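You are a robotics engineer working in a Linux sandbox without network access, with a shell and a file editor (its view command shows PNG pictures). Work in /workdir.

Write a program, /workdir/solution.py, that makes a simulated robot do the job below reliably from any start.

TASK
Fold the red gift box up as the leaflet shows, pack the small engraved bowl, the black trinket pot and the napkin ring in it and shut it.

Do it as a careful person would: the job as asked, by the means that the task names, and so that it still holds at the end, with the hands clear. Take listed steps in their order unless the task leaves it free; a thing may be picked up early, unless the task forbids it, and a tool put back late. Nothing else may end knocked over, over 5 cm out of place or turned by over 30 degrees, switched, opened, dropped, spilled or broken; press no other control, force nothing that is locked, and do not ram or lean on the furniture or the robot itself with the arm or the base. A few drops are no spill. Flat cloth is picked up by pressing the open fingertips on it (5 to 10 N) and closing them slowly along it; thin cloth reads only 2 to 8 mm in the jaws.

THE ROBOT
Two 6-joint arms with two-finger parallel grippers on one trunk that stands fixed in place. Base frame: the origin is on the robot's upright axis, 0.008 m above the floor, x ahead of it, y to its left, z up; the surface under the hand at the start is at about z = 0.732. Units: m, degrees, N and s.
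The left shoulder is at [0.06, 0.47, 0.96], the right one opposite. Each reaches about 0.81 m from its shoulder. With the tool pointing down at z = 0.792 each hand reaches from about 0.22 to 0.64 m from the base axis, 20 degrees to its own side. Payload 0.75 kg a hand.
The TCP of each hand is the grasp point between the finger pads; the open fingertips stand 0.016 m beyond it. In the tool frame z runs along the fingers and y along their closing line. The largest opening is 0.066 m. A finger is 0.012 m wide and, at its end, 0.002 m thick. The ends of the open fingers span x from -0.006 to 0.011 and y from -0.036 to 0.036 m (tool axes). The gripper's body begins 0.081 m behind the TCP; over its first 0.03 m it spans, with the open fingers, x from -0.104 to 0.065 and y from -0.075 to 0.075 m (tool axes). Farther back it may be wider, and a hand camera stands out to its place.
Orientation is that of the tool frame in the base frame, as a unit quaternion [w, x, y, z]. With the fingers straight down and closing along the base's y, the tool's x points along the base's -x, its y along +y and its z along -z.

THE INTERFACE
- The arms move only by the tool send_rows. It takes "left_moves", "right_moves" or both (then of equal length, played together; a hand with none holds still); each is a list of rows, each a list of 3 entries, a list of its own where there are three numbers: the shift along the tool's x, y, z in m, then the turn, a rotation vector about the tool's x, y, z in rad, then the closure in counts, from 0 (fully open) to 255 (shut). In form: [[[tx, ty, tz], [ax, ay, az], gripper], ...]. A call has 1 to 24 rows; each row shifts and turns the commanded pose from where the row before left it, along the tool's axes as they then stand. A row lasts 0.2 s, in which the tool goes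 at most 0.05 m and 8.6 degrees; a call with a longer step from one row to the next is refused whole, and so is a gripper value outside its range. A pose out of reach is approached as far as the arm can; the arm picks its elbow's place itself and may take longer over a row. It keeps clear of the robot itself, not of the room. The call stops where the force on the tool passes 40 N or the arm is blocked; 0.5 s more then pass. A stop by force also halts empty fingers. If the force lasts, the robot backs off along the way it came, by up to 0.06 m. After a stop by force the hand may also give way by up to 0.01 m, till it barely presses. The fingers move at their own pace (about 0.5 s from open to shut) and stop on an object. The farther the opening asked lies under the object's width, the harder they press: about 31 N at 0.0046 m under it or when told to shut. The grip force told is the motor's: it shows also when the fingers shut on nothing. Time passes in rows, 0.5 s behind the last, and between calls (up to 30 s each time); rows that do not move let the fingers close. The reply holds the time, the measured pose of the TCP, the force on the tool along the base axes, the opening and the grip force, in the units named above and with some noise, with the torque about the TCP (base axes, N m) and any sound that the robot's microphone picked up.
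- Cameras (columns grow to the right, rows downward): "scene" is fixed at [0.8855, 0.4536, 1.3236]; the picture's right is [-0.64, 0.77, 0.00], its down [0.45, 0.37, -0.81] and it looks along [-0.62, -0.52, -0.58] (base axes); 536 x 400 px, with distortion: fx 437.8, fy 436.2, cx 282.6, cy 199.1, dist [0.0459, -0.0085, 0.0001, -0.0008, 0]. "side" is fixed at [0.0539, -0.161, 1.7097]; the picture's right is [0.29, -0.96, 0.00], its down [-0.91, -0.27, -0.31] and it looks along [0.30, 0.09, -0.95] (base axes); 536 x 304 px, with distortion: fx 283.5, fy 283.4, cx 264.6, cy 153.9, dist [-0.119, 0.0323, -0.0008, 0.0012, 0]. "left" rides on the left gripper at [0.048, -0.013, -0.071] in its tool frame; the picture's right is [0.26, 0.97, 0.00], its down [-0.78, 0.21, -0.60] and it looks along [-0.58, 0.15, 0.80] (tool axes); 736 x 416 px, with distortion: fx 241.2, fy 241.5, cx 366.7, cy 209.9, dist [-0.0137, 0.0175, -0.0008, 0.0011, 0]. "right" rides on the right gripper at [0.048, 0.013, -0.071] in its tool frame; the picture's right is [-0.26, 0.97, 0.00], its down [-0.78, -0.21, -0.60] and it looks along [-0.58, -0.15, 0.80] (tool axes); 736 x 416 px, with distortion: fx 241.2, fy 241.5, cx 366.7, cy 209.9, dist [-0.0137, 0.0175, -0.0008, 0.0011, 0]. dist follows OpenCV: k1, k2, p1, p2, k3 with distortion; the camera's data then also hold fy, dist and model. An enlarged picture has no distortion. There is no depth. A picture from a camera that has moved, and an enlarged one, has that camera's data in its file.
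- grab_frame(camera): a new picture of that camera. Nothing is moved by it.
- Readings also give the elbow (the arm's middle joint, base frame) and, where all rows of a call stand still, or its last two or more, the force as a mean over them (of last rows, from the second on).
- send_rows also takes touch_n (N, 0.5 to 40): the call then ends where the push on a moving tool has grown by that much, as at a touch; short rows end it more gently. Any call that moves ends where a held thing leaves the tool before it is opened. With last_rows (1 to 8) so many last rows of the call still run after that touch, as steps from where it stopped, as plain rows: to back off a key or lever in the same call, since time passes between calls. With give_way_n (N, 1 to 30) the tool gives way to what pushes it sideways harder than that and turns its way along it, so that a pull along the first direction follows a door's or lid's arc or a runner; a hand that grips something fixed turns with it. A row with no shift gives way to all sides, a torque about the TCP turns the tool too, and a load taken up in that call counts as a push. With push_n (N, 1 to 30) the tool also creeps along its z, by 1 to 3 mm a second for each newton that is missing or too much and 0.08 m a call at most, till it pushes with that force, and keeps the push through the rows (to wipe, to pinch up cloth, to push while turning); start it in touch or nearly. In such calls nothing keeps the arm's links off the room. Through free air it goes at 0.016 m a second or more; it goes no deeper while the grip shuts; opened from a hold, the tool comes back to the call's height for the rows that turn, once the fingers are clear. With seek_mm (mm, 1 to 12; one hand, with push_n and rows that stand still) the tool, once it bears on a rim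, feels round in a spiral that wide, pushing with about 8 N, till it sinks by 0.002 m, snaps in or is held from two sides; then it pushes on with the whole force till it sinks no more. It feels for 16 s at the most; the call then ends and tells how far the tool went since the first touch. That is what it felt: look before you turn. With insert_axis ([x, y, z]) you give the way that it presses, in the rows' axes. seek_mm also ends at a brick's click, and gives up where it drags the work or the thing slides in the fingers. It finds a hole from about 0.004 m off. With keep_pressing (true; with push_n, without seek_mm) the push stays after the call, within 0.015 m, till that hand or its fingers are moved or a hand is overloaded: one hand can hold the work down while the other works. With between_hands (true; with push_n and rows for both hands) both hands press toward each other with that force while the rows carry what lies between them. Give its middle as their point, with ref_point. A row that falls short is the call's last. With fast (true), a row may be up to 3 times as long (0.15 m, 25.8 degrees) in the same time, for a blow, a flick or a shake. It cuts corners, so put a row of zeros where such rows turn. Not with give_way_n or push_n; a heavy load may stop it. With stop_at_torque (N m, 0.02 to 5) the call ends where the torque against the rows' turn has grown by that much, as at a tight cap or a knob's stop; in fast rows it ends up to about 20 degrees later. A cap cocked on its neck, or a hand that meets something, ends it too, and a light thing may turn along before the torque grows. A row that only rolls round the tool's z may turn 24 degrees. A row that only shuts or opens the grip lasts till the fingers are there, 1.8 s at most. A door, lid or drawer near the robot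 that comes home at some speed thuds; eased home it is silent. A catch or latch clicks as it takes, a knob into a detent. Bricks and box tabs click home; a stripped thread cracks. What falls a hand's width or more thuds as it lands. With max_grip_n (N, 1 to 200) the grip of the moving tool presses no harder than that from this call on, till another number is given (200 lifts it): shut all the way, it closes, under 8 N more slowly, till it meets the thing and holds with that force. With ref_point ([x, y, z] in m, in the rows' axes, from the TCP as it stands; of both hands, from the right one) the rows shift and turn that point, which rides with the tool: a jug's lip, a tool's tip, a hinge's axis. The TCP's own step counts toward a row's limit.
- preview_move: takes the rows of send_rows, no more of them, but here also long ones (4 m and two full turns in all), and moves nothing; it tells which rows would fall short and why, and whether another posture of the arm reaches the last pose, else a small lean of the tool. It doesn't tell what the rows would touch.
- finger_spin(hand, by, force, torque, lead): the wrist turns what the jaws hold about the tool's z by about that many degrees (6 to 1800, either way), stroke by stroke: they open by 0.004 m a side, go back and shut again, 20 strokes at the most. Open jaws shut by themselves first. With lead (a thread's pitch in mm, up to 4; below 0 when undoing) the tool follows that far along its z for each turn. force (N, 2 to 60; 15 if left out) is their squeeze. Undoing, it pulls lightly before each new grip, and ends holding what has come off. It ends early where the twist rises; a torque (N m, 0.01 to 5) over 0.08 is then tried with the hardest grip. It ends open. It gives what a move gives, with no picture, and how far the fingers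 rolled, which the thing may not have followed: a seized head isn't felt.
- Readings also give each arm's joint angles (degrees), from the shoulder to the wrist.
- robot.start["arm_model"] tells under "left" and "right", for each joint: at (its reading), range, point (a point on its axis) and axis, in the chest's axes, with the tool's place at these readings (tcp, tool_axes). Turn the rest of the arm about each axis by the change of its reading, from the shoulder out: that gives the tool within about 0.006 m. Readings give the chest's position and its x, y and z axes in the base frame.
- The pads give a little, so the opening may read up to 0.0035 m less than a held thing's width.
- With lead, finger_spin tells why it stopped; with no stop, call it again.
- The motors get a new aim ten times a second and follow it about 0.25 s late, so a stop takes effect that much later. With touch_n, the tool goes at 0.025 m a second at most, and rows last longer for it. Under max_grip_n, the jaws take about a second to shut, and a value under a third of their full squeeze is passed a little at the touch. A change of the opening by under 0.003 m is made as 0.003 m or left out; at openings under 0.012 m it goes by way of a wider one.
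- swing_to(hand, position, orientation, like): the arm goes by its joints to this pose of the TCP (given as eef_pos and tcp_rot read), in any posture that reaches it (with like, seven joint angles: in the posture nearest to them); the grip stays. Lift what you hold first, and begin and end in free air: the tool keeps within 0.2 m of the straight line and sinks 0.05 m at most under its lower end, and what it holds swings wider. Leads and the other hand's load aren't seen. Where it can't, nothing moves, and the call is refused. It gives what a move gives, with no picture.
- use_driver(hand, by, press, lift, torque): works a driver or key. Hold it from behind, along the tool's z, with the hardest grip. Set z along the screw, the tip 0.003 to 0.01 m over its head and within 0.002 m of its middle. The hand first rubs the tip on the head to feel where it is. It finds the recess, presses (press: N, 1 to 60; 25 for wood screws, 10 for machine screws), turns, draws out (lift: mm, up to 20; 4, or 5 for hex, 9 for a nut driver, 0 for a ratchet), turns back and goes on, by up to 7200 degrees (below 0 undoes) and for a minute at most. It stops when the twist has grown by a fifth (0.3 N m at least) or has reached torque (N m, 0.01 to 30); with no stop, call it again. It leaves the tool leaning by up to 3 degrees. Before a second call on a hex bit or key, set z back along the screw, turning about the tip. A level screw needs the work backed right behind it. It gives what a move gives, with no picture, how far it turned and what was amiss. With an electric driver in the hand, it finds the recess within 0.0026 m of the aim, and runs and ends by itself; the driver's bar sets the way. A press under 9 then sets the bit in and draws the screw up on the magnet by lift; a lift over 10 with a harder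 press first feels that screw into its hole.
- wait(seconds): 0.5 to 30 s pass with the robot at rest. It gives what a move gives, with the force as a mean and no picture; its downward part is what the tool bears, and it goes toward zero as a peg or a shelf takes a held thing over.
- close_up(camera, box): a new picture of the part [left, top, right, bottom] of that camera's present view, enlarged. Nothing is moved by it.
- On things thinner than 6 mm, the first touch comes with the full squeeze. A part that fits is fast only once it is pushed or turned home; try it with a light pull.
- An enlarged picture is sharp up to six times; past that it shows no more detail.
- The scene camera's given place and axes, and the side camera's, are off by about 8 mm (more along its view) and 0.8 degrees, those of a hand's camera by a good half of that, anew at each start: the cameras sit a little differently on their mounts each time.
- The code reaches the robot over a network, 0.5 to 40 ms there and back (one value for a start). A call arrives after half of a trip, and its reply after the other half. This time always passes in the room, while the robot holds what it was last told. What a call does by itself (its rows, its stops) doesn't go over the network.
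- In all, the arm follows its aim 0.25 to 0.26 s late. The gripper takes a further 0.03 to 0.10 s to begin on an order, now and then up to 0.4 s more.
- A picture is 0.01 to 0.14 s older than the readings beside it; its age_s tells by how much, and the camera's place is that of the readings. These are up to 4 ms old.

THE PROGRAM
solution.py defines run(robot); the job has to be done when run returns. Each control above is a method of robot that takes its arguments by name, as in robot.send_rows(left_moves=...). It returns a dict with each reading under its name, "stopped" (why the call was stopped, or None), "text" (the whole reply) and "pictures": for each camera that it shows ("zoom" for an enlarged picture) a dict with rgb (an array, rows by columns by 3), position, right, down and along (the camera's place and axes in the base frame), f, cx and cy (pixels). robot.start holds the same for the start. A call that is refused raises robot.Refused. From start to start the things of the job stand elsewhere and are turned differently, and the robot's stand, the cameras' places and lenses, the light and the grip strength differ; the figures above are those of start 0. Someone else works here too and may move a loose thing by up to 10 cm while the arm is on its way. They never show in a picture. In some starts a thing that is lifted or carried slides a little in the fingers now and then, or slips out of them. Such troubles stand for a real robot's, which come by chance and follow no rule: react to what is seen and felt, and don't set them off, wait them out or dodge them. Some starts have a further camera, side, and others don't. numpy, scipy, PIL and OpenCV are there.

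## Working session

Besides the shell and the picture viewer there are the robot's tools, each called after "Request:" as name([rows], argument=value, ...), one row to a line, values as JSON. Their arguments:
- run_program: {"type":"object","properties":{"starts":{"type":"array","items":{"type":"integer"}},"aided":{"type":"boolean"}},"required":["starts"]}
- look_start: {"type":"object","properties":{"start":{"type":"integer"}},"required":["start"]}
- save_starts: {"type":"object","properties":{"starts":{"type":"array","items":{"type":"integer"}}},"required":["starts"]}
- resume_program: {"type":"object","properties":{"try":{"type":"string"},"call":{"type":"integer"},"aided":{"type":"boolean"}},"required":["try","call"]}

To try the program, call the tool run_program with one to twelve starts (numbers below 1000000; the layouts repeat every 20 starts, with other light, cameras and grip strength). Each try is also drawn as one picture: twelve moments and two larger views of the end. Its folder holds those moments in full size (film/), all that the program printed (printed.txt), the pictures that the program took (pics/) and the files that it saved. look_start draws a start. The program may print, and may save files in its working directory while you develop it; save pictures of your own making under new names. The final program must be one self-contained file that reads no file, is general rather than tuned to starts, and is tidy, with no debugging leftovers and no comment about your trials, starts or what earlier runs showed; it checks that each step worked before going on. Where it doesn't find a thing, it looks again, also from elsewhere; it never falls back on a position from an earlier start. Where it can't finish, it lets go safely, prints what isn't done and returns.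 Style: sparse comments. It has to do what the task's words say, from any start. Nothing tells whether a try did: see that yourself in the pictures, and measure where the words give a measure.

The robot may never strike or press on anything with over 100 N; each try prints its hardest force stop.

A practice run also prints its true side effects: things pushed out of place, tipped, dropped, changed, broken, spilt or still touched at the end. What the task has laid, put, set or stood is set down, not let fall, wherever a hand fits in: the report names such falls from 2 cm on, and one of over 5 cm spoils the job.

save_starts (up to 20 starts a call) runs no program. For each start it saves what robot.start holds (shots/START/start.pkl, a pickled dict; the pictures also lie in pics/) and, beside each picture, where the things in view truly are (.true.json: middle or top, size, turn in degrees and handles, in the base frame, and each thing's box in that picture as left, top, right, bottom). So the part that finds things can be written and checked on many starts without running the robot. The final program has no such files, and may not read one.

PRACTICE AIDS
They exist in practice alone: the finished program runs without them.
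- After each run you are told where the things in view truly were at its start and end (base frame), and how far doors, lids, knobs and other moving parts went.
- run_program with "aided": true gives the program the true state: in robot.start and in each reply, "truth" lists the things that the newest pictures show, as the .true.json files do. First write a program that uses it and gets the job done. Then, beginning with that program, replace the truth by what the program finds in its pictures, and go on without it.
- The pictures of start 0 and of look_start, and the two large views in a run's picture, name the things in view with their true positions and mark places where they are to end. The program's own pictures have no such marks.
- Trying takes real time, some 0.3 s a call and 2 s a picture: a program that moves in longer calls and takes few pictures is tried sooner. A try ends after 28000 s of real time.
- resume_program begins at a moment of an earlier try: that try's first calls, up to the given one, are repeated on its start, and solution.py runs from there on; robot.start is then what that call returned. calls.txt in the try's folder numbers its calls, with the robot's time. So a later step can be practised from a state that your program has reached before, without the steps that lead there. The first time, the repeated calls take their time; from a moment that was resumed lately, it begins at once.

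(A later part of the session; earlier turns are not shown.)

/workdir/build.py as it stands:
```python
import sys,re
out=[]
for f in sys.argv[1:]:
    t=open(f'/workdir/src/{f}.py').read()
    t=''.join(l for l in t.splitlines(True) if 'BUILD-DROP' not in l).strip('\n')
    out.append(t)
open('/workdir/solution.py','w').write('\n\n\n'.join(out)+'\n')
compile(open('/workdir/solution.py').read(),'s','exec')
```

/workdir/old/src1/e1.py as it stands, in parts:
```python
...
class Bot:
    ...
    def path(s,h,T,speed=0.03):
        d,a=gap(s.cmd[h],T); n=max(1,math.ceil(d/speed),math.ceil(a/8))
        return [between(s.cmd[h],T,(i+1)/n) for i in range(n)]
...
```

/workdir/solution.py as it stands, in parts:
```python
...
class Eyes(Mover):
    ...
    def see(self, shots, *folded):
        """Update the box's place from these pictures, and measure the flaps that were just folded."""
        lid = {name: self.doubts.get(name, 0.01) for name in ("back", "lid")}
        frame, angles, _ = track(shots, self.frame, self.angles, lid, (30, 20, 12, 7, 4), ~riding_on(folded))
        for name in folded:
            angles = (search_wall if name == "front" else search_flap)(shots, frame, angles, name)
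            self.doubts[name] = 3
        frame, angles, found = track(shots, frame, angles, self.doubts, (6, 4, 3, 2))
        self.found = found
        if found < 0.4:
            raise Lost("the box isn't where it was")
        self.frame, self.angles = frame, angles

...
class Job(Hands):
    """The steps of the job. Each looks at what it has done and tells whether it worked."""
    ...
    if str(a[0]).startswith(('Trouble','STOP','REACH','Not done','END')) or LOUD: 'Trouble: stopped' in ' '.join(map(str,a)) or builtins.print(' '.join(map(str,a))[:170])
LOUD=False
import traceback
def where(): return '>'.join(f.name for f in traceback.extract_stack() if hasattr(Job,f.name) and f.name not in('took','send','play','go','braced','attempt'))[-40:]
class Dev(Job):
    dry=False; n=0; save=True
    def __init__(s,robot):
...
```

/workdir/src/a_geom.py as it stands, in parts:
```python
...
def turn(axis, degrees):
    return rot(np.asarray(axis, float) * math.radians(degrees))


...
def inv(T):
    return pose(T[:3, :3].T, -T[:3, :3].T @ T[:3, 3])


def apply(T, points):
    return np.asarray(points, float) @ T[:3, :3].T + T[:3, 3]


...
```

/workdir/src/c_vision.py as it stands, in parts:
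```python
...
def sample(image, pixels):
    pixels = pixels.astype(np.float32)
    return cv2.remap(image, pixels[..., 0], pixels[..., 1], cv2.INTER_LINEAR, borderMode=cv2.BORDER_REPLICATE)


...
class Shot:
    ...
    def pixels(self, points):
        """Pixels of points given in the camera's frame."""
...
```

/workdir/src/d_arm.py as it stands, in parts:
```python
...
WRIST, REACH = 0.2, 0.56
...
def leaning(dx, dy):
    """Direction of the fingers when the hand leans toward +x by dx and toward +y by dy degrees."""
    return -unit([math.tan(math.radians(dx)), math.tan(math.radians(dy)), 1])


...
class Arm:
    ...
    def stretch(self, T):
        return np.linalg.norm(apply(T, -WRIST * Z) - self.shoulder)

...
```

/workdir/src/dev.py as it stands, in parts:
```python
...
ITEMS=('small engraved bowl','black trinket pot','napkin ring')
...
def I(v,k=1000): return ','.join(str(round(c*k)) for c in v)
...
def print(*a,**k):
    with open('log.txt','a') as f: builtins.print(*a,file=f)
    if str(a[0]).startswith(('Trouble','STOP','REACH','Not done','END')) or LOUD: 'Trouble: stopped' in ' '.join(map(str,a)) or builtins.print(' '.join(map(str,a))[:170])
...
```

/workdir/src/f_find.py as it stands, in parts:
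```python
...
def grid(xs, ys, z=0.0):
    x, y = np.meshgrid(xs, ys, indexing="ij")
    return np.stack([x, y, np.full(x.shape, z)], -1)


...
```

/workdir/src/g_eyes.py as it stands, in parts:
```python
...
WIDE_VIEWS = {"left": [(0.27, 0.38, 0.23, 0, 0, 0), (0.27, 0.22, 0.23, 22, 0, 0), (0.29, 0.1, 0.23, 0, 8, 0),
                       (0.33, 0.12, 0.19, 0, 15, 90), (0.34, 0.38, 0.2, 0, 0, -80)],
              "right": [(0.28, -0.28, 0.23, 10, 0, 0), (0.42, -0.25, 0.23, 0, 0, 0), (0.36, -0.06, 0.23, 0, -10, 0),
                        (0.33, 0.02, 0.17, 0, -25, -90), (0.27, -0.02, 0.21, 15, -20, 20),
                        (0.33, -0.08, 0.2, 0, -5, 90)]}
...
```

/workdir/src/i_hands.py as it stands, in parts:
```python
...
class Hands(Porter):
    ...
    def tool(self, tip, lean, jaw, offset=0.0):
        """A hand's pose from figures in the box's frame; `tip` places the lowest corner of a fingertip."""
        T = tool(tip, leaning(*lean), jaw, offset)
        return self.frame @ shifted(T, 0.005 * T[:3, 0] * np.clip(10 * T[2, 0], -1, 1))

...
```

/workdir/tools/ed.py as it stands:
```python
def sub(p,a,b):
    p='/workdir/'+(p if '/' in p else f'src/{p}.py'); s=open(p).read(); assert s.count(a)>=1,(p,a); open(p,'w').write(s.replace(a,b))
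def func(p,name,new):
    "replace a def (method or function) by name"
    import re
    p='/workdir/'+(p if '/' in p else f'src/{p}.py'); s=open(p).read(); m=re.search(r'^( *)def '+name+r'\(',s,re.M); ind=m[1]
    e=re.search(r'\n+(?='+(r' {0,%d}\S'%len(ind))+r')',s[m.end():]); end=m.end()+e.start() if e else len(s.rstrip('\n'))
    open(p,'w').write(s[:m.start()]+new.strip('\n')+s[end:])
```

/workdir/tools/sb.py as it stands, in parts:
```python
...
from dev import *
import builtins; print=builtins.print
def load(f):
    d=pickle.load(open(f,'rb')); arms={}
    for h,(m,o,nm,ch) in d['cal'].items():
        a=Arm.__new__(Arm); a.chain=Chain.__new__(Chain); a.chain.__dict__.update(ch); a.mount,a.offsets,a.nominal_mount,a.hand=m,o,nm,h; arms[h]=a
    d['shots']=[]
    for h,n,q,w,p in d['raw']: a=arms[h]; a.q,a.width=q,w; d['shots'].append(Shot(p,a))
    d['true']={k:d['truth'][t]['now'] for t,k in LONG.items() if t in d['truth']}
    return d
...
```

View /tmp/a.png

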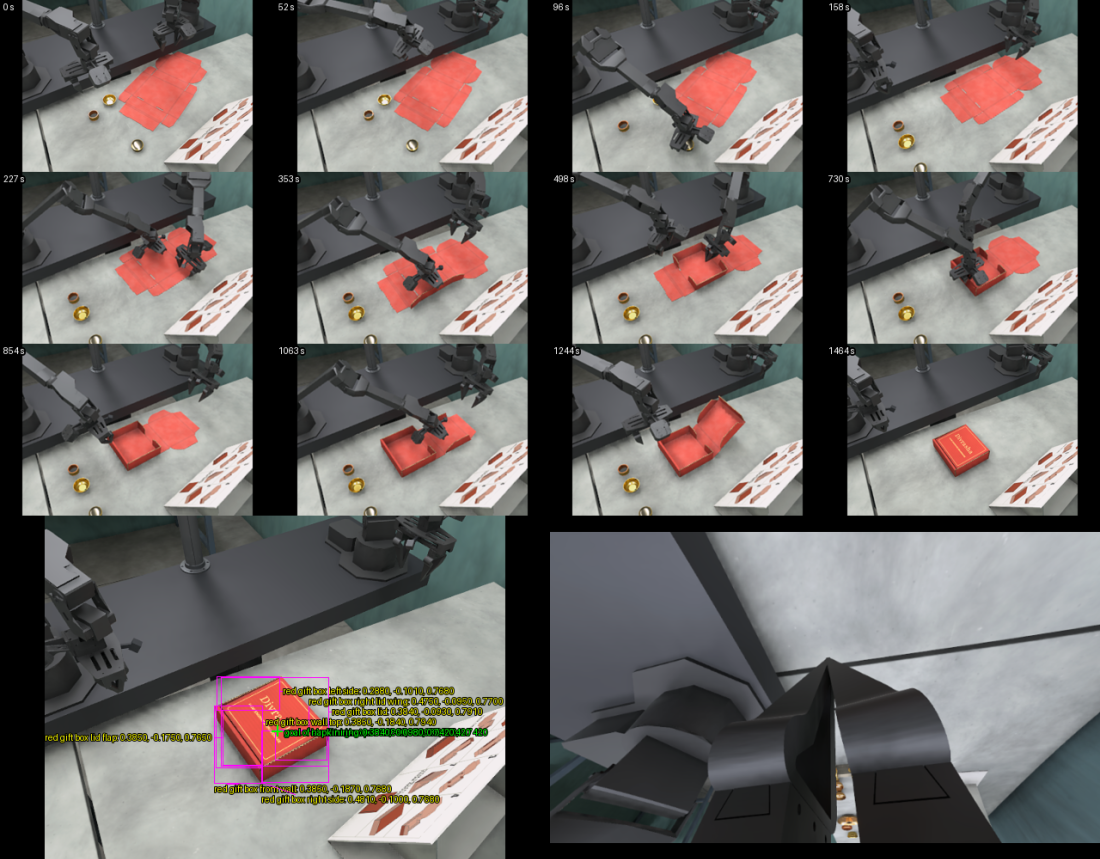

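```bash
cd /workdir && PYTHONPATH=tools python3 - <<'E'
from ed import *
sub('g_eyes','        self.found = found\n','')
sub('dev','LOUD=False\n','''LOUD=False
track0=track
def track(*a):
    r=track0(*a); Job.found=r[2]; return r
''')
sub('tools/sb.py','import builtins;','import g_eyes; g_eyes.track=track\nimport builtins;')
E
cat > bfinal <<'E'
#!/bin/sh
cd /workdir && python3 build.py a_geom b_model c_vision d_arm e_track f_find g_eyes h_items i_hands j_job && python3 -m pyflakes solution.py 2>/dev/null; python3 -c "import solution" && wc -l solution.py
E
chmod +x bfinal; ./bfinal
```

```text
1660 solution.py
```

Request:
run_program(starts=[306,308,309,310,311,313])

```text
start 306: the program ran to its end; ended at 1385 s after 661 calls; force stops 0; side effects: none; picture: runs/099_start306/film.png
truly, at the start (base frame, m): red gift box middle [0.381, 0.123, 0.739], turned -1.0 degrees; small engraved bowl middle [0.375, -0.149, 0.75], turned -117.0 degrees; red gift box inside top [0.381, 0.125, 0.741], turned -1.0 degrees; black trinket pot middle [0.471, -0.169, 0.749], turned 127.0 degrees; napkin ring middle [0.579, -0.065, 0.75], turned -116.0 degrees; red gift box inner wall middle [0.379, -0.049, 0.739], turned to -0.0 degrees (shut 90.0, open 0.0); red gift box wall top middle [0.379, -0.02, 0.739], turned to -0.0 degrees (shut 90.0, open 0.0); red gift box front wall middle [0.379, 0.01, 0.739], turned to -0.0 degrees (shut 90.0, open 0.0); red gift box left side middle [0.257, 0.125, 0.739], turned to 0.0 degrees (shut 90.0, open 0.0); red gift box left front ear middle [0.256, 0.012, 0.739], turned to -0.0 degrees (shut 90.0, open 0.0); red gift box back wall middle [0.382, 0.237, 0.739], turned to -0.0 degrees (shut 90.0, open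 0.0); red gift box left back ear middle [0.259, 0.237, 0.739], turned to 0.0 degrees (shut 90.0, open 0.0); red gift box right side middle [0.504, 0.122, 0.739], turned to 0.0 degrees (shut 90.0, open 0.0); red gift box right front ear middle [0.502, 0.009, 0.739], turned to -0.0 degrees (shut 90.0, open 0.0); red gift box right back ear middle [0.505, 0.234, 0.739], turned to 0.0 degrees (shut 90.0, open 0.0); red gift box lid middle [0.383, 0.345, 0.739], turned to 0.0 degrees (shut 90.0, open 0.0)
truly, at the end (base frame, m): red gift box middle [0.389, -0.096, 0.739], turned 2.0 degrees; small engraved bowl middle [0.4, -0.135, 0.753], turned -30.0 degrees; red gift box inside top [0.389, -0.094, 0.741], turned 2.0 degrees; black trinket pot middle [0.338, -0.077, 0.752], turned 127.0 degrees; napkin ring middle [0.434, -0.073, 0.753], turned -101.0 degrees; red gift box wall top middle [0.391, -0.179, 0.792], turned to 91.3 degrees (shut 90.0, open 0.0); red gift box left front ear middle [0.324, -0.181, 0.766], turned to 89.6 degrees (shut 90.0, open 0.0); red gift box front wall middle [0.391, -0.183, 0.766], turned to 89.5 degrees (shut 90.0, open 0.0); red gift box lid flap middle [0.391, -0.171, 0.773], turned to 88.2 degrees (shut 90.0, open 0.0); red gift box inner wall middle [0.391, -0.175, 0.766], turned to 87.9 degrees (shut 90.0, open 0.0); red gift box right front ear middle [0.458, -0.177, 0.766], turned to 89.6 degrees (shut 90.0, open 0.0); red gift box left lid wing middle [0.298, -0.095, 0.773], turned to 94.4 degrees (shut 90.0, open 0.0); red gift box left side middle [0.292, -0.098, 0.766], turned to 90.1 degrees (shut 90.0, open 0.0); red gift box lid middle [0.388, -0.089, 0.794], turned to 91.4 degrees (shut 90.0, open 0.0); red gift box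 right lid wing middle [0.479, -0.09, 0.773], turned to 95.3 degrees (shut 90.0, open 0.0); red gift box right side middle [0.485, -0.093, 0.766], turned to 89.7 degrees (shut 90.0, open 0.0)
truly, parts that move: red gift box inner wall turns from 90 (shut) to 0 (open) degrees: -0 at the start, -0 to 99.6 on the way, 87.9 at the end; red gift box wall top turns from 90 (shut) to 0 (open) degrees: -0 at the start, -0 to 100.8 on the way, 91.3 at the end; red gift box front wall turns from 90 (shut) to 0 (open) degrees: -0 at the start, -0 to 90.5 on the way, 89.5 at the end; red gift box left side turns from 90 (shut) to 0 (open) degrees: 0 at the start, 0 to 145.2 on the way, 90.1 at the end; red gift box left front ear turns from 90 (shut) to 0 (open) degrees: -0 at the start, -24.8 to 147 on the way, 89.6 at the end; red gift box back wall turns from 90 (shut) to 0 (open) degrees: -0 at the start, -1.6 to 90.5 on the way, 87.6 at the end; red gift box left back ear turns from 90 (shut) to 0 (open) degrees: 0 at the start, -24.7 to 146 on the way, 89.5 at the end; red gift box right side turns from 90 (shut) to 0 (open) degrees: 0 at the start, 0 to 144.6 on the way, 89.7 at the end
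Trouble: a thing isn't where it was

start 308: the program ran to its end; ended at 1681 s after 810 calls; force stops 0; side effects: none; picture: runs/099_start308/film.png
truly, at the start (base frame, m): red gift box middle [0.409, 0.106, 0.747], turned 15.0 degrees; small engraved bowl middle [0.288, -0.184, 0.757], turned -111.0 degrees; red gift box inside top [0.409, 0.108, 0.748], turned 15.0 degrees; black trinket pot middle [0.497, -0.21, 0.756], turned 119.0 degrees; napkin ring middle [0.376, -0.235, 0.758], turned -27.0 degrees; red gift box left side middle [0.29, 0.075, 0.747], turned to 0.0 degrees (shut 90.0, open 0.0); red gift box left back ear middle [0.262, 0.184, 0.747], turned to 0.0 degrees (shut 90.0, open 0.0); red gift box back wall middle [0.381, 0.216, 0.747], turned to -0.0 degrees (shut 90.0, open 0.0); red gift box left front ear middle [0.319, -0.034, 0.747], turned to -0.0 degrees (shut 90.0, open 0.0); red gift box front wall middle [0.438, -0.003, 0.747], turned to -0.0 degrees (shut 90.0, open 0.0); red gift box inner wall middle [0.453, -0.061, 0.747], turned to -0.0 degrees (shut 90.0, open 0.0); red gift box wall top middle [0.445, -0.032, 0.747], turned to -0.0 degrees (shut 90.0, open 0.0); red gift box right side middle [0.529, 0.137, 0.747], turned to 0.0 degrees (shut 90.0, open 0.0); red gift box left lid wing middle [0.244, 0.295, 0.747], turned to 0.0 degrees (shut 90.0, open 0.0); red gift box lid middle [0.354, 0.32, 0.747], turned to 0.0 degrees (shut 90.0, open 0.0); red gift box right back ear middle [0.5, 0.246, 0.747], turned to 0.0 degrees (shut 90.0, open 0.0)
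truly, at the end (base frame, m): red gift box middle [0.385, -0.105, 0.747], turned -1.0 degrees; small engraved bowl middle [0.379, -0.133, 0.76], turned 156.0 degrees; red gift box inside top [0.385, -0.103, 0.748], turned -1.0 degrees; black trinket pot middle [0.335, -0.083, 0.759], turned 74.0 degrees; napkin ring middle [0.434, -0.08, 0.761], turned 153.0 degrees; red gift box wall top middle [0.383, -0.188, 0.8], turned to 91.6 degrees (shut 90.0, open 0.0); red gift box left front ear middle [0.316, -0.187, 0.774], turned to 89.6 degrees (shut 90.0, open 0.0); red gift box front wall middle [0.383, -0.192, 0.773], turned to 89.5 degrees (shut 90.0, open 0.0); red gift box lid flap middle [0.383, -0.18, 0.779], turned to 87.6 degrees (shut 90.0, open 0.0); red gift box inner wall middle [0.383, -0.184, 0.774], turned to 87.6 degrees (shut 90.0, open 0.0); red gift box right front ear middle [0.451, -0.189, 0.774], turned to 89.6 degrees (shut 90.0, open 0.0); red gift box left lid wing middle [0.293, -0.099, 0.78], turned to 90.7 degrees (shut 90.0, open 0.0); red gift box lid middle [0.385, -0.098, 0.8], turned to 92.1 degrees (shut 90.0, open 0.0); red gift box left side middle [0.288, -0.103, 0.773], turned to 89.6 degrees (shut 90.0, open 0.0); red gift box right lid wing middle [0.475, -0.103, 0.78], turned to 95.3 degrees (shut 90.0, open 0.0); red gift box right side middle [0.482, -0.107, 0.773], turned to 89.6 degrees (shut 90.0, open 0.0)
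truly, parts that move: red gift box left side turns from 90 (shut) to 0 (open) degrees: 0 at the start, 0 to 146.6 on the way, 89.6 at the end; red gift box left back ear turns from 90 (shut) to 0 (open) degrees: 0 at the start, -27.9 to 148.9 on the way, 89.5 at the end; red gift box back wall turns from 90 (shut) to 0 (open) degrees: -0 at the start, -0.6 to 90.5 on the way, 87.6 at the end; red gift box left front ear turns from 90 (shut) to 0 (open) degrees: -0 at the start, -27.9 to 146.7 on the way, 89.6 at the end; red gift box front wall turns from 90 (shut) to 0 (open) degrees: -0 at the start, -0 to 90.5 on the way, 89.5 at the end; red gift box inner wall turns from 90 (shut) to 0 (open) degrees: -0 at the start, -0 to 110 on the way, 87.6 at the end; red gift box wall top turns from 90 (shut) to 0 (open) degrees: -0 at the start, -0 to 97.4 on the way, 91.6 at the end; red gift box right side turns from 90 (shut) to 0 (open) degrees: 0 at the start, 0 to 146 on the way, 89.6 at the end
Trouble: the box isn't where it was

start 309: the program ran to its end; ended at 1349 s after 649 calls; force stops 1, the hardest at 40 N; side effects: none; picture: runs/099_start309/film.png
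truly, at the start (base frame, m): red gift box middle [0.425, 0.116, 0.738], turned -10.0 degrees; small engraved bowl middle [0.384, -0.183, 0.749], turned 156.0 degrees; red gift box inside top [0.425, 0.117, 0.74], turned -10.0 degrees; black trinket pot middle [0.457, -0.283, 0.749], turned -170.0 degrees; napkin ring middle [0.514, -0.188, 0.749], turned -57.0 degrees; red gift box left side middle [0.304, 0.138, 0.738], turned to 0.0 degrees (shut 90.0, open 0.0); red gift box left back ear middle [0.324, 0.248, 0.738], turned to 0.0 degrees (shut 90.0, open 0.0); red gift box left front ear middle [0.284, 0.027, 0.738], turned to -0.0 degrees (shut 90.0, open 0.0); red gift box back wall middle [0.445, 0.227, 0.738], turned to -0.0 degrees (shut 90.0, open 0.0); red gift box front wall middle [0.405, 0.004, 0.738], turned to -0.0 degrees (shut 90.0, open 0.0); red gift box inner wall middle [0.394, -0.054, 0.738], turned to -0.0 degrees (shut 90.0, open 0.0); red gift box wall top middle [0.399, -0.025, 0.738], turned to -0.0 degrees (shut 90.0, open 0.0); red gift box right side middle [0.546, 0.093, 0.738], turned to 0.0 degrees (shut 90.0, open 0.0); red gift box left lid wing middle [0.355, 0.357, 0.738], turned to 0.0 degrees (shut 90.0, open 0.0); red gift box lid middle [0.465, 0.333, 0.738], turned to 0.0 degrees (shut 90.0, open 0.0); red gift box right back ear middle [0.566, 0.204, 0.738], turned to 0.0 degrees (shut 90.0, open 0.0)
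truly, at the end (base frame, m): red gift box middle [0.385, -0.123, 0.738], turned -2.0 degrees; small engraved bowl middle [0.381, -0.149, 0.752], turned 44.0 degrees; red gift box inside top [0.385, -0.121, 0.74], turned -2.0 degrees; black trinket pot middle [0.34, -0.098, 0.752], turned -169.0 degrees; napkin ring middle [0.438, -0.1, 0.752], turned -87.0 degrees; red gift box wall top middle [0.383, -0.206, 0.791], turned to 94.1 degrees (shut 90.0, open 0.0); red gift box left front ear middle [0.315, -0.204, 0.765], turned to 89.6 degrees (shut 90.0, open 0.0); red gift box front wall middle [0.382, -0.21, 0.765], turned to 89.5 degrees (shut 90.0, open 0.0); red gift box inner wall middle [0.383, -0.203, 0.765], turned to 85.1 degrees (shut 90.0, open 0.0); red gift box lid flap middle [0.383, -0.198, 0.763], turned to 85.2 degrees (shut 90.0, open 0.0); red gift box right front ear middle [0.45, -0.208, 0.765], turned to 89.6 degrees (shut 90.0, open 0.0); red gift box left side middle [0.289, -0.12, 0.765], turned to 89.8 degrees (shut 90.0, open 0.0); red gift box lid middle [0.386, -0.116, 0.788], turned to 94.6 degrees (shut 90.0, open 0.0); red gift box left lid wing middle [0.295, -0.115, 0.767], turned to 92.5 degrees (shut 90.0, open 0.0); red gift box right lid wing middle [0.476, -0.121, 0.767], turned to 94.0 degrees (shut 90.0, open 0.0); red gift box right side middle [0.482, -0.126, 0.765], turned to 89.7 degrees (shut 90.0, open 0.0)
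truly, parts that move: red gift box left side turns from 90 (shut) to 0 (open) degrees: 0 at the start, 0 to 146.6 on the way, 89.8 at the end; red gift box left back ear turns from 90 (shut) to 0 (open) degrees: 0 at the start, -27.9 to 145.4 on the way, 89.5 at the end; red gift box left front ear turns from 90 (shut) to 0 (open) degrees: -0 at the start, -27.9 to 145.9 on the way, 89.6 at the end; red gift box back wall turns from 90 (shut) to 0 (open) degrees: -0 at the start, -1.8 to 90.5 on the way, 87.8 at the end; red gift box front wall turns from 90 (shut) to 0 (open) degrees: -0 at the start, -0 to 90.6 on the way, 89.5 at the end; red gift box inner wall turns from 90 (shut) to 0 (open) degrees: -0 at the start, -0 to 99.2 on the way, 85.1 at the end; red gift box wall top turns from 90 (shut) to 0 (open) degrees: -0 at the start, -0.9 to 101.5 on the way, 94.1 at the end; red gift box right side turns from 90 (shut) to 0 (open) degrees: 0 at the start, 0 to 145.6 on the way, 89.7 at the end
Trouble: stopped in row 6 (right hand): the force on the tool passed its limit at 40 N (the readings are from after the stop); the commanded pose is now the measured one

start 310: the program ran to its end; ended at 1417 s after 684 calls; force stops 1, the hardest at 41 N; side effects: none; picture: runs/099_start310/film.png
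truly, at the start (base frame, m): red gift box middle [0.343, 0.128, 0.745], turned 20.0 degrees; small engraved bowl middle [0.274, -0.149, 0.756], turned -125.0 degrees; red gift box inside top [0.342, 0.13, 0.746], turned 20.0 degrees; black trinket pot middle [0.416, -0.207, 0.755], turned 72.0 degrees; napkin ring middle [0.535, -0.049, 0.755], turned 116.0 degrees; red gift box left side middle [0.227, 0.086, 0.745], turned to 0.0 degrees (shut 90.0, open 0.0); red gift box front wall middle [0.381, 0.021, 0.745], turned to -0.0 degrees (shut 90.0, open 0.0); red gift box back wall middle [0.304, 0.234, 0.745], turned to -0.0 degrees (shut 90.0, open 0.0); red gift box wall top middle [0.391, -0.007, 0.745], turned to -0.0 degrees (shut 90.0, open 0.0); red gift box right side middle [0.459, 0.17, 0.745], turned to 0.0 degrees (shut 90.0, open 0.0); red gift box left front ear middle [0.265, -0.02, 0.745], turned to -0.0 degrees (shut 90.0, open 0.0); red gift box left back ear middle [0.189, 0.192, 0.745], turned to 0.0 degrees (shut 90.0, open 0.0); red gift box inner wall middle [0.401, -0.034, 0.745], turned to -0.0 degrees (shut 90.0, open 0.0); red gift box right front ear middle [0.497, 0.064, 0.745], turned to -0.0 degrees (shut 90.0, open 0.0); red gift box right back ear middle [0.42, 0.276, 0.745], turned to 0.0 degrees (shut 90.0, open 0.0); red gift box lid middle [0.267, 0.336, 0.745], turned to -0.0 degrees (shut 90.0, open 0.0)
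truly, at the end (base frame, m): red gift box middle [0.376, -0.105, 0.745], turned 0.0 degrees; small engraved bowl middle [0.377, -0.135, 0.759], turned -38.0 degrees; red gift box inside top [0.376, -0.104, 0.746], turned 0.0 degrees; black trinket pot middle [0.427, -0.08, 0.758], turned 42.0 degrees; napkin ring middle [0.326, -0.079, 0.758], turned 57.0 degrees; red gift box wall top middle [0.376, -0.189, 0.798], turned to 93.9 degrees (shut 90.0, open 0.0); red gift box left front ear middle [0.308, -0.189, 0.771], turned to 89.6 degrees (shut 90.0, open 0.0); red gift box front wall middle [0.376, -0.192, 0.771], turned to 89.5 degrees (shut 90.0, open 0.0); red gift box inner wall middle [0.376, -0.185, 0.771], turned to 85.3 degrees (shut 90.0, open 0.0); red gift box lid flap middle [0.376, -0.181, 0.775], turned to 87.1 degrees (shut 90.0, open 0.0); red gift box right front ear middle [0.443, -0.189, 0.771], turned to 89.6 degrees (shut 90.0, open 0.0); red gift box left lid wing middle [0.285, -0.101, 0.777], turned to 93.3 degrees (shut 90.0, open 0.0); red gift box left side middle [0.279, -0.105, 0.771], turned to 89.7 degrees (shut 90.0, open 0.0); red gift box lid middle [0.376, -0.098, 0.797], turned to 92.7 degrees (shut 90.0, open 0.0); red gift box right lid wing middle [0.466, -0.102, 0.777], turned to 95.2 degrees (shut 90.0, open 0.0); red gift box right side middle [0.473, -0.106, 0.771], turned to 89.7 degrees (shut 90.0, open 0.0)
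truly, parts that move: red gift box left side turns from 90 (shut) to 0 (open) degrees: 0 at the start, 0 to 146.8 on the way, 89.7 at the end; red gift box front wall turns from 90 (shut) to 0 (open) degrees: -0 at the start, -0 to 90.5 on the way, 89.5 at the end; red gift box back wall turns from 90 (shut) to 0 (open) degrees: -0 at the start, -0.8 to 90.5 on the way, 87.6 at the end; red gift box wall top turns from 90 (shut) to 0 (open) degrees: -0 at the start, -0.5 to 104 on the way, 93.9 at the end; red gift box right side turns from 90 (shut) to 0 (open) degrees: 0 at the start, 0 to 146.7 on the way, 89.7 at the end; red gift box left front ear turns from 90 (shut) to 0 (open) degrees: -0 at the start, -27.9 to 148.5 on the way, 89.6 at the end; red gift box left back ear turns from 90 (shut) to 0 (open) degrees: 0 at the start, -27.9 to 147.1 on the way, 89.5 at the end; red gift box inner wall turns from 90 (shut) to 0 (open) degrees: -0 at the start, -0 to 99.1 on the way, 85.3 at the end
Trouble: stopped in row 13 (right hand): the force on the tool passed its limit at 41 N (the readings are from after the stop); the commanded pose is now the measured one
Trouble: a pose was out of reach

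start 311: the program ran to its end; ended at 183 s after 97 calls; force stops 0; side effects: none; picture: runs/099_start311/film.png
truly, at the start (base frame, m): red gift box middle [0.422, 0.003, 0.742], turned -14.0 degrees; small engraved bowl middle [0.322, -0.313, 0.752], turned -149.0 degrees; red gift box inside top [0.422, 0.005, 0.744], turned -14.0 degrees; black trinket pot middle [0.232, -0.185, 0.752], turned -84.0 degrees; napkin ring middle [0.5, -0.292, 0.753], turned -84.0 degrees; red gift box left side middle [0.303, 0.034, 0.742], turned to 0.0 degrees (shut 90.0, open 0.0); red gift box left front ear middle [0.275, -0.075, 0.742], turned to -0.0 degrees (shut 90.0, open 0.0); red gift box left back ear middle [0.331, 0.143, 0.742], turned to 0.0 degrees (shut 90.0, open 0.0); red gift box front wall middle [0.394, -0.106, 0.742], turned to -0.0 degrees (shut 90.0, open 0.0); red gift box back wall middle [0.45, 0.113, 0.742], turned to -0.0 degrees (shut 90.0, open 0.0); red gift box wall top middle [0.387, -0.135, 0.742], turned to -0.0 degrees (shut 90.0, open 0.0); red gift box inner wall middle [0.379, -0.164, 0.742], turned to -0.0 degrees (shut 90.0, open 0.0); red gift box right side middle [0.541, -0.027, 0.742], turned to 0.0 degrees (shut 90.0, open 0.0); red gift box right front ear middle [0.513, -0.136, 0.742], turned to -0.0 degrees (shut 90.0, open 0.0); red gift box right back ear middle [0.569, 0.082, 0.742], turned to 0.0 degrees (shut 90.0, open 0.0); red gift box left lid wing middle [0.368, 0.249, 0.742], turned to 0.0 degrees (shut 90.0, open 0.0)
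truly, at the end (base frame, m): red gift box middle [0.422, 0.003, 0.742], turned -14.0 degrees; small engraved bowl middle [0.391, -0.374, 0.752], turned -151.0 degrees; red gift box inside top [0.422, 0.005, 0.744], turned -14.0 degrees; black trinket pot middle [0.317, -0.43, 0.752], turned -84.0 degrees; napkin ring middle [0.498, -0.369, 0.753], turned -84.0 degrees; red gift box left lid wing middle [0.368, 0.249, 0.742], turned to 0.0 degrees (shut 90.0, open 0.0); red gift box lid flap middle [0.502, 0.318, 0.742], turned to 0.0 degrees (shut 90.0, open 0.0); red gift box left back ear middle [0.331, 0.143, 0.742], turned to 0.0 degrees (shut 90.0, open 0.0); red gift box inner wall middle [0.379, -0.164, 0.742], turned to -0.0 degrees (shut 90.0, open 0.0); red gift box lid middle [0.477, 0.218, 0.742], turned to 0.0 degrees (shut 90.0, open 0.0); red gift box wall top middle [0.387, -0.135, 0.742], turned to -0.0 degrees (shut 90.0, open 0.0); red gift box front wall middle [0.394, -0.106, 0.742], turned to -0.0 degrees (shut 90.0, open 0.0); red gift box left front ear middle [0.275, -0.075, 0.742], turned to -0.0 degrees (shut 90.0, open 0.0); red gift box back wall middle [0.45, 0.113, 0.742], turned to -0.0 degrees (shut 90.0, open 0.0); red gift box right front ear middle [0.513, -0.136, 0.742], turned to -0.0 degrees (shut 90.0, open 0.0); red gift box left side middle [0.303, 0.034, 0.742], turned to 0.0 degrees (shut 90.0, open 0.0)
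truly, parts that move: red gift box left side turns from 90 (shut) to 0 (open) degrees: 0 at the start, 0 to 0 on the way, 0 at the end; red gift box left front ear turns from 90 (shut) to 0 (open) degrees: -0 at the start, -0 to -0 on the way, -0 at the end; red gift box left back ear turns from 90 (shut) to 0 (open) degrees: 0 at the start, 0 to 0 on the way, 0 at the end; red gift box front wall turns from 90 (shut) to 0 (open) degrees: -0 at the start, -0 to -0 on the way, -0 at the end; red gift box back wall turns from 90 (shut) to 0 (open) degrees: -0 at the start, -0 to -0 on the way, -0 at the end; red gift box wall top turns from 90 (shut) to 0 (open) degrees: -0 at the start, -0 to -0 on the way, -0 at the end; red gift box inner wall turns from 90 (shut) to 0 (open) degrees: -0 at the start, -0 to -0 on the way, -0 at the end; red gift box right side turns from 90 (shut) to 0 (open) degrees: 0 at the start, 0 to 0 on the way, 0 at the end
Trouble: not all three things were found
Trouble: not all three things were found
Trouble: not all three things were found
Trouble: not all three things were found
Not done: making room, laying the box straight, the far side, the near side, the back ears, the front ears, the front wall, squaring the back ears, the far lid wing, the near lid wing, the lid flap, the back wall, packing, shutting the lid

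start 313: the program ran to its end; ended at 1386 s after 663 calls; force stops 0; side effects: none; picture: runs/099_start313/film.png
truly, at the start (base frame, m): red gift box middle [0.368, 0.084, 0.75], turned -2.0 degrees; small engraved bowl middle [0.269, -0.174, 0.76], turned -54.0 degrees; red gift box inside top [0.368, 0.085, 0.751], turned -2.0 degrees; black trinket pot middle [0.421, -0.197, 0.76], turned -34.0 degrees; napkin ring middle [0.528, -0.121, 0.76], turned 5.0 degrees; red gift box left side middle [0.245, 0.087, 0.75], turned to 0.0 degrees (shut 90.0, open 0.0); red gift box inner wall middle [0.363, -0.089, 0.75], turned to -0.0 degrees (shut 90.0, open 0.0); red gift box left front ear middle [0.242, -0.026, 0.75], turned to -0.0 degrees (shut 90.0, open 0.0); red gift box wall top middle [0.364, -0.06, 0.75], turned to -0.0 degrees (shut 90.0, open 0.0); red gift box front wall middle [0.365, -0.03, 0.75], turned to -0.0 degrees (shut 90.0, open 0.0); red gift box left back ear middle [0.248, 0.199, 0.75], turned to 0.0 degrees (shut 90.0, open 0.0); red gift box back wall middle [0.371, 0.197, 0.75], turned to -0.0 degrees (shut 90.0, open 0.0); red gift box right side middle [0.491, 0.08, 0.75], turned to 0.0 degrees (shut 90.0, open 0.0); red gift box right front ear middle [0.487, -0.032, 0.75], turned to -0.0 degrees (shut 90.0, open 0.0); red gift box right back ear middle [0.494, 0.193, 0.75], turned to 0.0 degrees (shut 90.0, open 0.0); red gift box left lid wing middle [0.261, 0.311, 0.75], turned to 0.0 degrees (shut 90.0, open 0.0)
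truly, at the end (base frame, m): red gift box middle [0.38, -0.104, 0.75], turned 1.0 degrees; small engraved bowl middle [0.39, -0.138, 0.763], turned 38.0 degrees; red gift box inside top [0.38, -0.103, 0.751], turned 1.0 degrees; black trinket pot middle [0.432, -0.082, 0.763], turned -65.0 degrees; napkin ring middle [0.333, -0.084, 0.763], turned -55.0 degrees; red gift box wall top middle [0.381, -0.188, 0.803], turned to 93.5 degrees (shut 90.0, open 0.0); red gift box left front ear middle [0.314, -0.189, 0.776], turned to 89.6 degrees (shut 90.0, open 0.0); red gift box front wall middle [0.381, -0.191, 0.776], turned to 89.5 degrees (shut 90.0, open 0.0); red gift box inner wall middle [0.381, -0.184, 0.776], turned to 85.7 degrees (shut 90.0, open 0.0); red gift box lid flap middle [0.381, -0.18, 0.774], turned to 85.6 degrees (shut 90.0, open 0.0); red gift box right front ear middle [0.449, -0.187, 0.776], turned to 89.6 degrees (shut 90.0, open 0.0); red gift box left side middle [0.284, -0.105, 0.776], turned to 90.1 degrees (shut 90.0, open 0.0); red gift box lid middle [0.38, -0.098, 0.799], turned to 94.3 degrees (shut 90.0, open 0.0); red gift box left lid wing middle [0.289, -0.101, 0.779], turned to 92.2 degrees (shut 90.0, open 0.0); red gift box right lid wing middle [0.472, -0.099, 0.779], turned to 91.3 degrees (shut 90.0, open 0.0); red gift box right side middle [0.477, -0.104, 0.776], turned to 89.6 degrees (shut 90.0, open 0.0)
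truly, parts that move: red gift box left side turns from 90 (shut) to 0 (open) degrees: 0 at the start, 0 to 146.9 on the way, 90.1 at the end; red gift box inner wall turns from 90 (shut) to 0 (open) degrees: -0 at the start, -0 to 111.5 on the way, 85.7 at the end; red gift box left front ear turns from 90 (shut) to 0 (open) degrees: -0 at the start, -27.9 to 146 on the way, 89.6 at the end; red gift box wall top turns from 90 (shut) to 0 (open) degrees: -0 at the start, -3.3 to 97.7 on the way, 93.5 at the end; red gift box front wall turns from 90 (shut) to 0 (open) degrees: -0 at the start, -0.1 to 90.5 on the way, 89.5 at the end; red gift box left back ear turns from 90 (shut) to 0 (open) degrees: 0 at the start, -27.9 to 154.7 on the way, 90 at the end; red gift box back wall turns from 90 (shut) to 0 (open) degrees: -0 at the start, -1.4 to 90.5 on the way, 88 at the end; red gift box right side turns from 90 (shut) to 0 (open) degrees: 0 at the start, 0 to 146.7 on the way, 89.6 at the end
```

```bash
cd /workdir; ls runs/099_start311/pics | tail -8 | paste -sd' '; python3 - <<'E'
import cv2,glob,numpy as np
fs=sorted(glob.glob('/workdir/runs/099_start311/pics/*right.png'))[-3:]
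ims=[cv2.imread(f) for f in fs]; cv2.imwrite('/tmp/a.png',np.vstack([np.hstack(ims[:2]),np.hstack([ims[2],ims[2]*0])]))
E
```

```text
109_right.json 109_right.png 114_right.json 114_right.png 116_right.json 116_right.png 118_right.json 118_right.png
```

View /tmp/a.png

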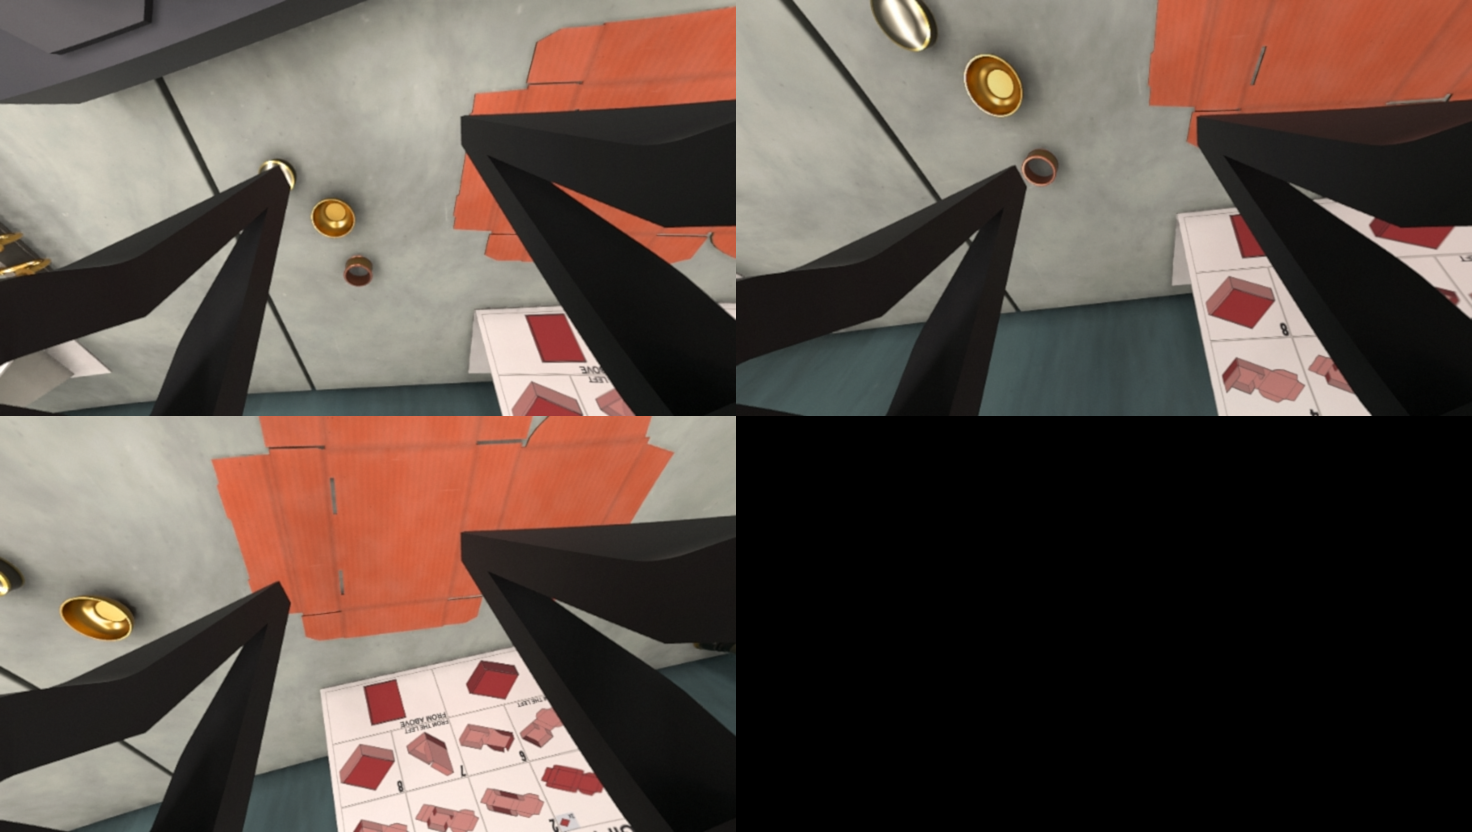

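```bash
cd /workdir && cat > /tmp/cov.py <<'E'
import sys; sys.path.insert(0,'/workdir/tools')
from sb import *
d=load(sorted(glob.glob('/workdir/runs/098_start203/see*.pkl'))[0]); sh=d['shots'][0]; arm=sh.arm; assert arm.hand=='right'
arm.shoulder=arm.chain.point[1]
P=grid(np.arange(.16,.72,.005),np.arange(-.58,.14,.005),.762)
disk=cv2.getStructuringElement(cv2.MORPH_ELLIPSE,(15,15))
def vis(x,y,h,lx,ly,hd):
    T=tool([x,y,.74+h],leaning(lx,ly),turn(Z,hd)@Y)
    if arm.stretch(T)>REACH: return None
    cam=T@arm.nominal_mount; ok=sample(sh.fingers,sh.pixels(apply(inv(cam),P)))<.1
    r=P-cam[:3,3]; steep=-r[...,2]/np.linalg.norm(r,axis=2)>.62
    return (cv2.erode(ok.astype(np.uint8),disk)>0)&steep
W=(P[...,0]>.2)&(P[...,0]<.67)&(P[...,1]>-.53)&(P[...,1]<.08)
def stat(vs): n=sum(vis(*v).astype(int) for v in vs if vis(*v) is not None)[W]; return [round((n>=k).mean(),3) for k in(1,2,3)]
print(stat(WIDE_VIEWS['right'][:3]))
C=[(x,y,.23,lx,ly,hd) for x in(.28,.34,.4,.46) for y in np.round(np.arange(-.44,-.03,.05),2) for lx in(-12,0,12) for ly in(0,) for hd in(0,)]
V={c:vis(*c) for c in C}; V={c:v[W].astype(int) for c,v in V.items() if v is not None}
gain=np.array([0,10,13,14,14.2,14.3,14.3])
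for n in(4,5):
    S=list(V)[:n]
    for it in range(4*n):
        rest=sum(V[c] for i,c in enumerate(S) if i!=it%n); S[it%n]=max(V,key=lambda c:gain[rest+V[c]].sum())
    print([tuple(map(float,c)) for c in S],stat(S),stat([(*c[:5],35) for c in S]),stat([(*c[:5],-35) for c in S]))
E
python3 /tmp/cov.py
```

```text
[np.float64(0.783), np.float64(0.242), np.float64(0.036)]
[(0.28, -0.04, 0.23, 12.0, 0.0, 0.0), (0.34, -0.24, 0.23, 12.0, 0.0, 0.0), (0.34, -0.09, 0.23, 12.0, 0.0, 0.0), (0.34, -0.39, 0.23, 0.0, 0.0, 0.0)] [np.float64(0.911), np.float64(0.492), np.float64(0.147)] [np.float64(0.794), np.float64(0.489), np.float64(0.195)] [np.float64(0.76), np.float64(0.351), np.float64(0.082)]
[(0.28, -0.04, 0.23, 12.0, 0.0, 0.0), (0.34, -0.24, 0.23, 12.0, 0.0, 0.0), (0.4, -0.19, 0.23, 0.0, 0.0, 0.0), (0.34, -0.09, 0.23, 12.0, 0.0, 0.0), (0.34, -0.39, 0.23, 12.0, 0.0, 0.0)] [np.float64(0.964), np.float64(0.647), np.float64(0.265)] [np.float64(0.912), np.float64(0.657), np.float64(0.285)] [np.float64(0.822), np.float64(0.504), np.float64(0.183)]
```

Request:
save_starts(starts=[7000,7001,7002,7003,7004,7005,7006,7007,7008,7009,7010,7011,7012,7013,7014,7015,7016,7017,7018,7019])

```text
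shots/7000: start.pkl, pics/000_scene.true.json, pics/000_right.true.json, pics/000_left.true.json, pics/000_side.true.json
shots/7001: start.pkl, pics/000_scene.true.json, pics/000_right.true.json, pics/000_left.true.json, pics/000_side.true.json
shots/7002: start.pkl, pics/000_scene.true.json, pics/000_right.true.json, pics/000_left.true.json, pics/000_side.true.json
shots/7003: start.pkl, pics/000_scene.true.json, pics/000_right.true.json, pics/000_left.true.json, pics/000_side.true.json
shots/7004: start.pkl, pics/000_scene.true.json, pics/000_right.true.json, pics/000_left.true.json, pics/000_side.true.json
shots/7005: start.pkl, pics/000_scene.true.json, pics/000_right.true.json, pics/000_left.true.json, pics/000_side.true.json
shots/7006: start.pkl, pics/000_scene.true.json, pics/000_right.true.json, pics/000_left.true.json, pics/000_side.true.json
shots/7007: start.pkl, pics/000_scene.true.json, pics/000_right.true.json, pics/000_left.true.json, pics/000_side.true.json
shots/7008: start.pkl, pics/000_scene.true.json, pics/000_right.true.json, pics/000_left.true.json, pics/000_side.true.json
shots/7009: start.pkl, pics/000_scene.true.json, pics/000_right.true.json, pics/000_left.true.json, pics/000_side.true.json
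shots/7010: start.pkl, pics/000_scene.true.json, pics/000_right.true.json, pics/000_left.true.json, pics/000_side.true.json
shots/7011: start.pkl, pics/000_scene.true.json, pics/000_right.true.json, pics/000_left.true.json, pics/000_side.true.json
shots/7012: start.pkl, pics/000_scene.true.json, pics/000_right.true.json, pics/000_left.true.json, pics/000_side.true.json
shots/7013: start.pkl, pics/000_scene.true.json, pics/000_right.true.json, pics/000_left.true.json, pics/000_side.true.json
shots/7014: start.pkl, pics/000_scene.true.json, pics/000_right.true.json, pics/000_left.true.json, pics/000_side.true.json
shots/7015: start.pkl, pics/000_scene.true.json, pics/000_right.true.json, pics/000_left.true.json, pics/000_side.true.json
shots/7016: start.pkl, pics/000_scene.true.json, pics/000_right.true.json, pics/000_left.true.json, pics/000_side.true.json
shots/7017: start.pkl, pics/000_scene.true.json, pics/000_right.true.json, pics/000_left.true.json, pics/000_side.true.json
shots/7018: start.pkl, pics/000_scene.true.json, pics/000_right.true.json, pics/000_left.true.json, pics/000_side.true.json
shots/7019: start.pkl, pics/000_scene.true.json, pics/000_right.true.json, pics/000_left.true.json, pics/000_side.true.json
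```

```bash
cd /workdir; sed -i '/^print(stat(WIDE/,$d' /tmp/cov.py && cat >> /tmp/cov.py <<'E'
for S in ([(.28,y,.23,8,0,0) for y in(-.42,-.3,-.18,-.06)]+[(.38,y,.23,5,0,0) for y in(-.12,-.24,-.36)],
          [(.28,y,.23,10,0,0) for y in(-.42,-.3,-.18,-.05)]+[(.36,y,.23,10,0,0) for y in(-.12,-.24,-.38)],
          [(.28,y,.23,5,0,0) for y in(-.4,-.28,-.16,-.04)]+[(.36,y,.23,10,0,0) for y in(-.12,-.25,-.38)]):
    print(*[list(map(float,stat([(*c[:5],h) for c in S]))) for h in(0,35,-35,70)],[vis(*c) is not None for c in S])
import json
A={k:[] for k in ITEMS}
for dd in glob.glob('/workdir/shots/*'):
    t={x['name']:x for f in glob.glob(dd+'/pics/*.true.json') for x in json.load(open(f))['things']}
    for k in ITEMS:
        if k in t: A[k].append([*t[k]['centre'][:2],t[k]['centre'][2]-t['red gift box']['centre'][2],*t[k]['size'],t[k].get('tilt',0)/1000])
for k,v in A.items(): print(k,len(v),I(np.min(v,0)),I(np.max(v,0)))
E
python3 /tmp/cov.py
```

```text
[0.932, 0.744, 0.544] [0.957, 0.783, 0.505] [0.838, 0.581, 0.412] [0.908, 0.689, 0.422] [True, True, True, True, True, True, True]
[0.943, 0.747, 0.53] [0.943, 0.768, 0.553] [0.789, 0.563, 0.404] [0.893, 0.677, 0.383] [True, True, True, True, True, True, True]
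[0.924, 0.727, 0.483] [0.924, 0.736, 0.572] [0.799, 0.587, 0.406] [0.877, 0.684, 0.396] [True, True, True, True, True, True, True]
small engraved bowl 48 269,-364,9,54,54,22,0 596,-5,12,62,62,26,0
black trinket pot 48 232,-315,9,46,46,22,0 556,-37,11,54,54,25,0
napkin ring 48 316,-292,10,42,42,23,0 620,-49,12,49,49,26,0
```

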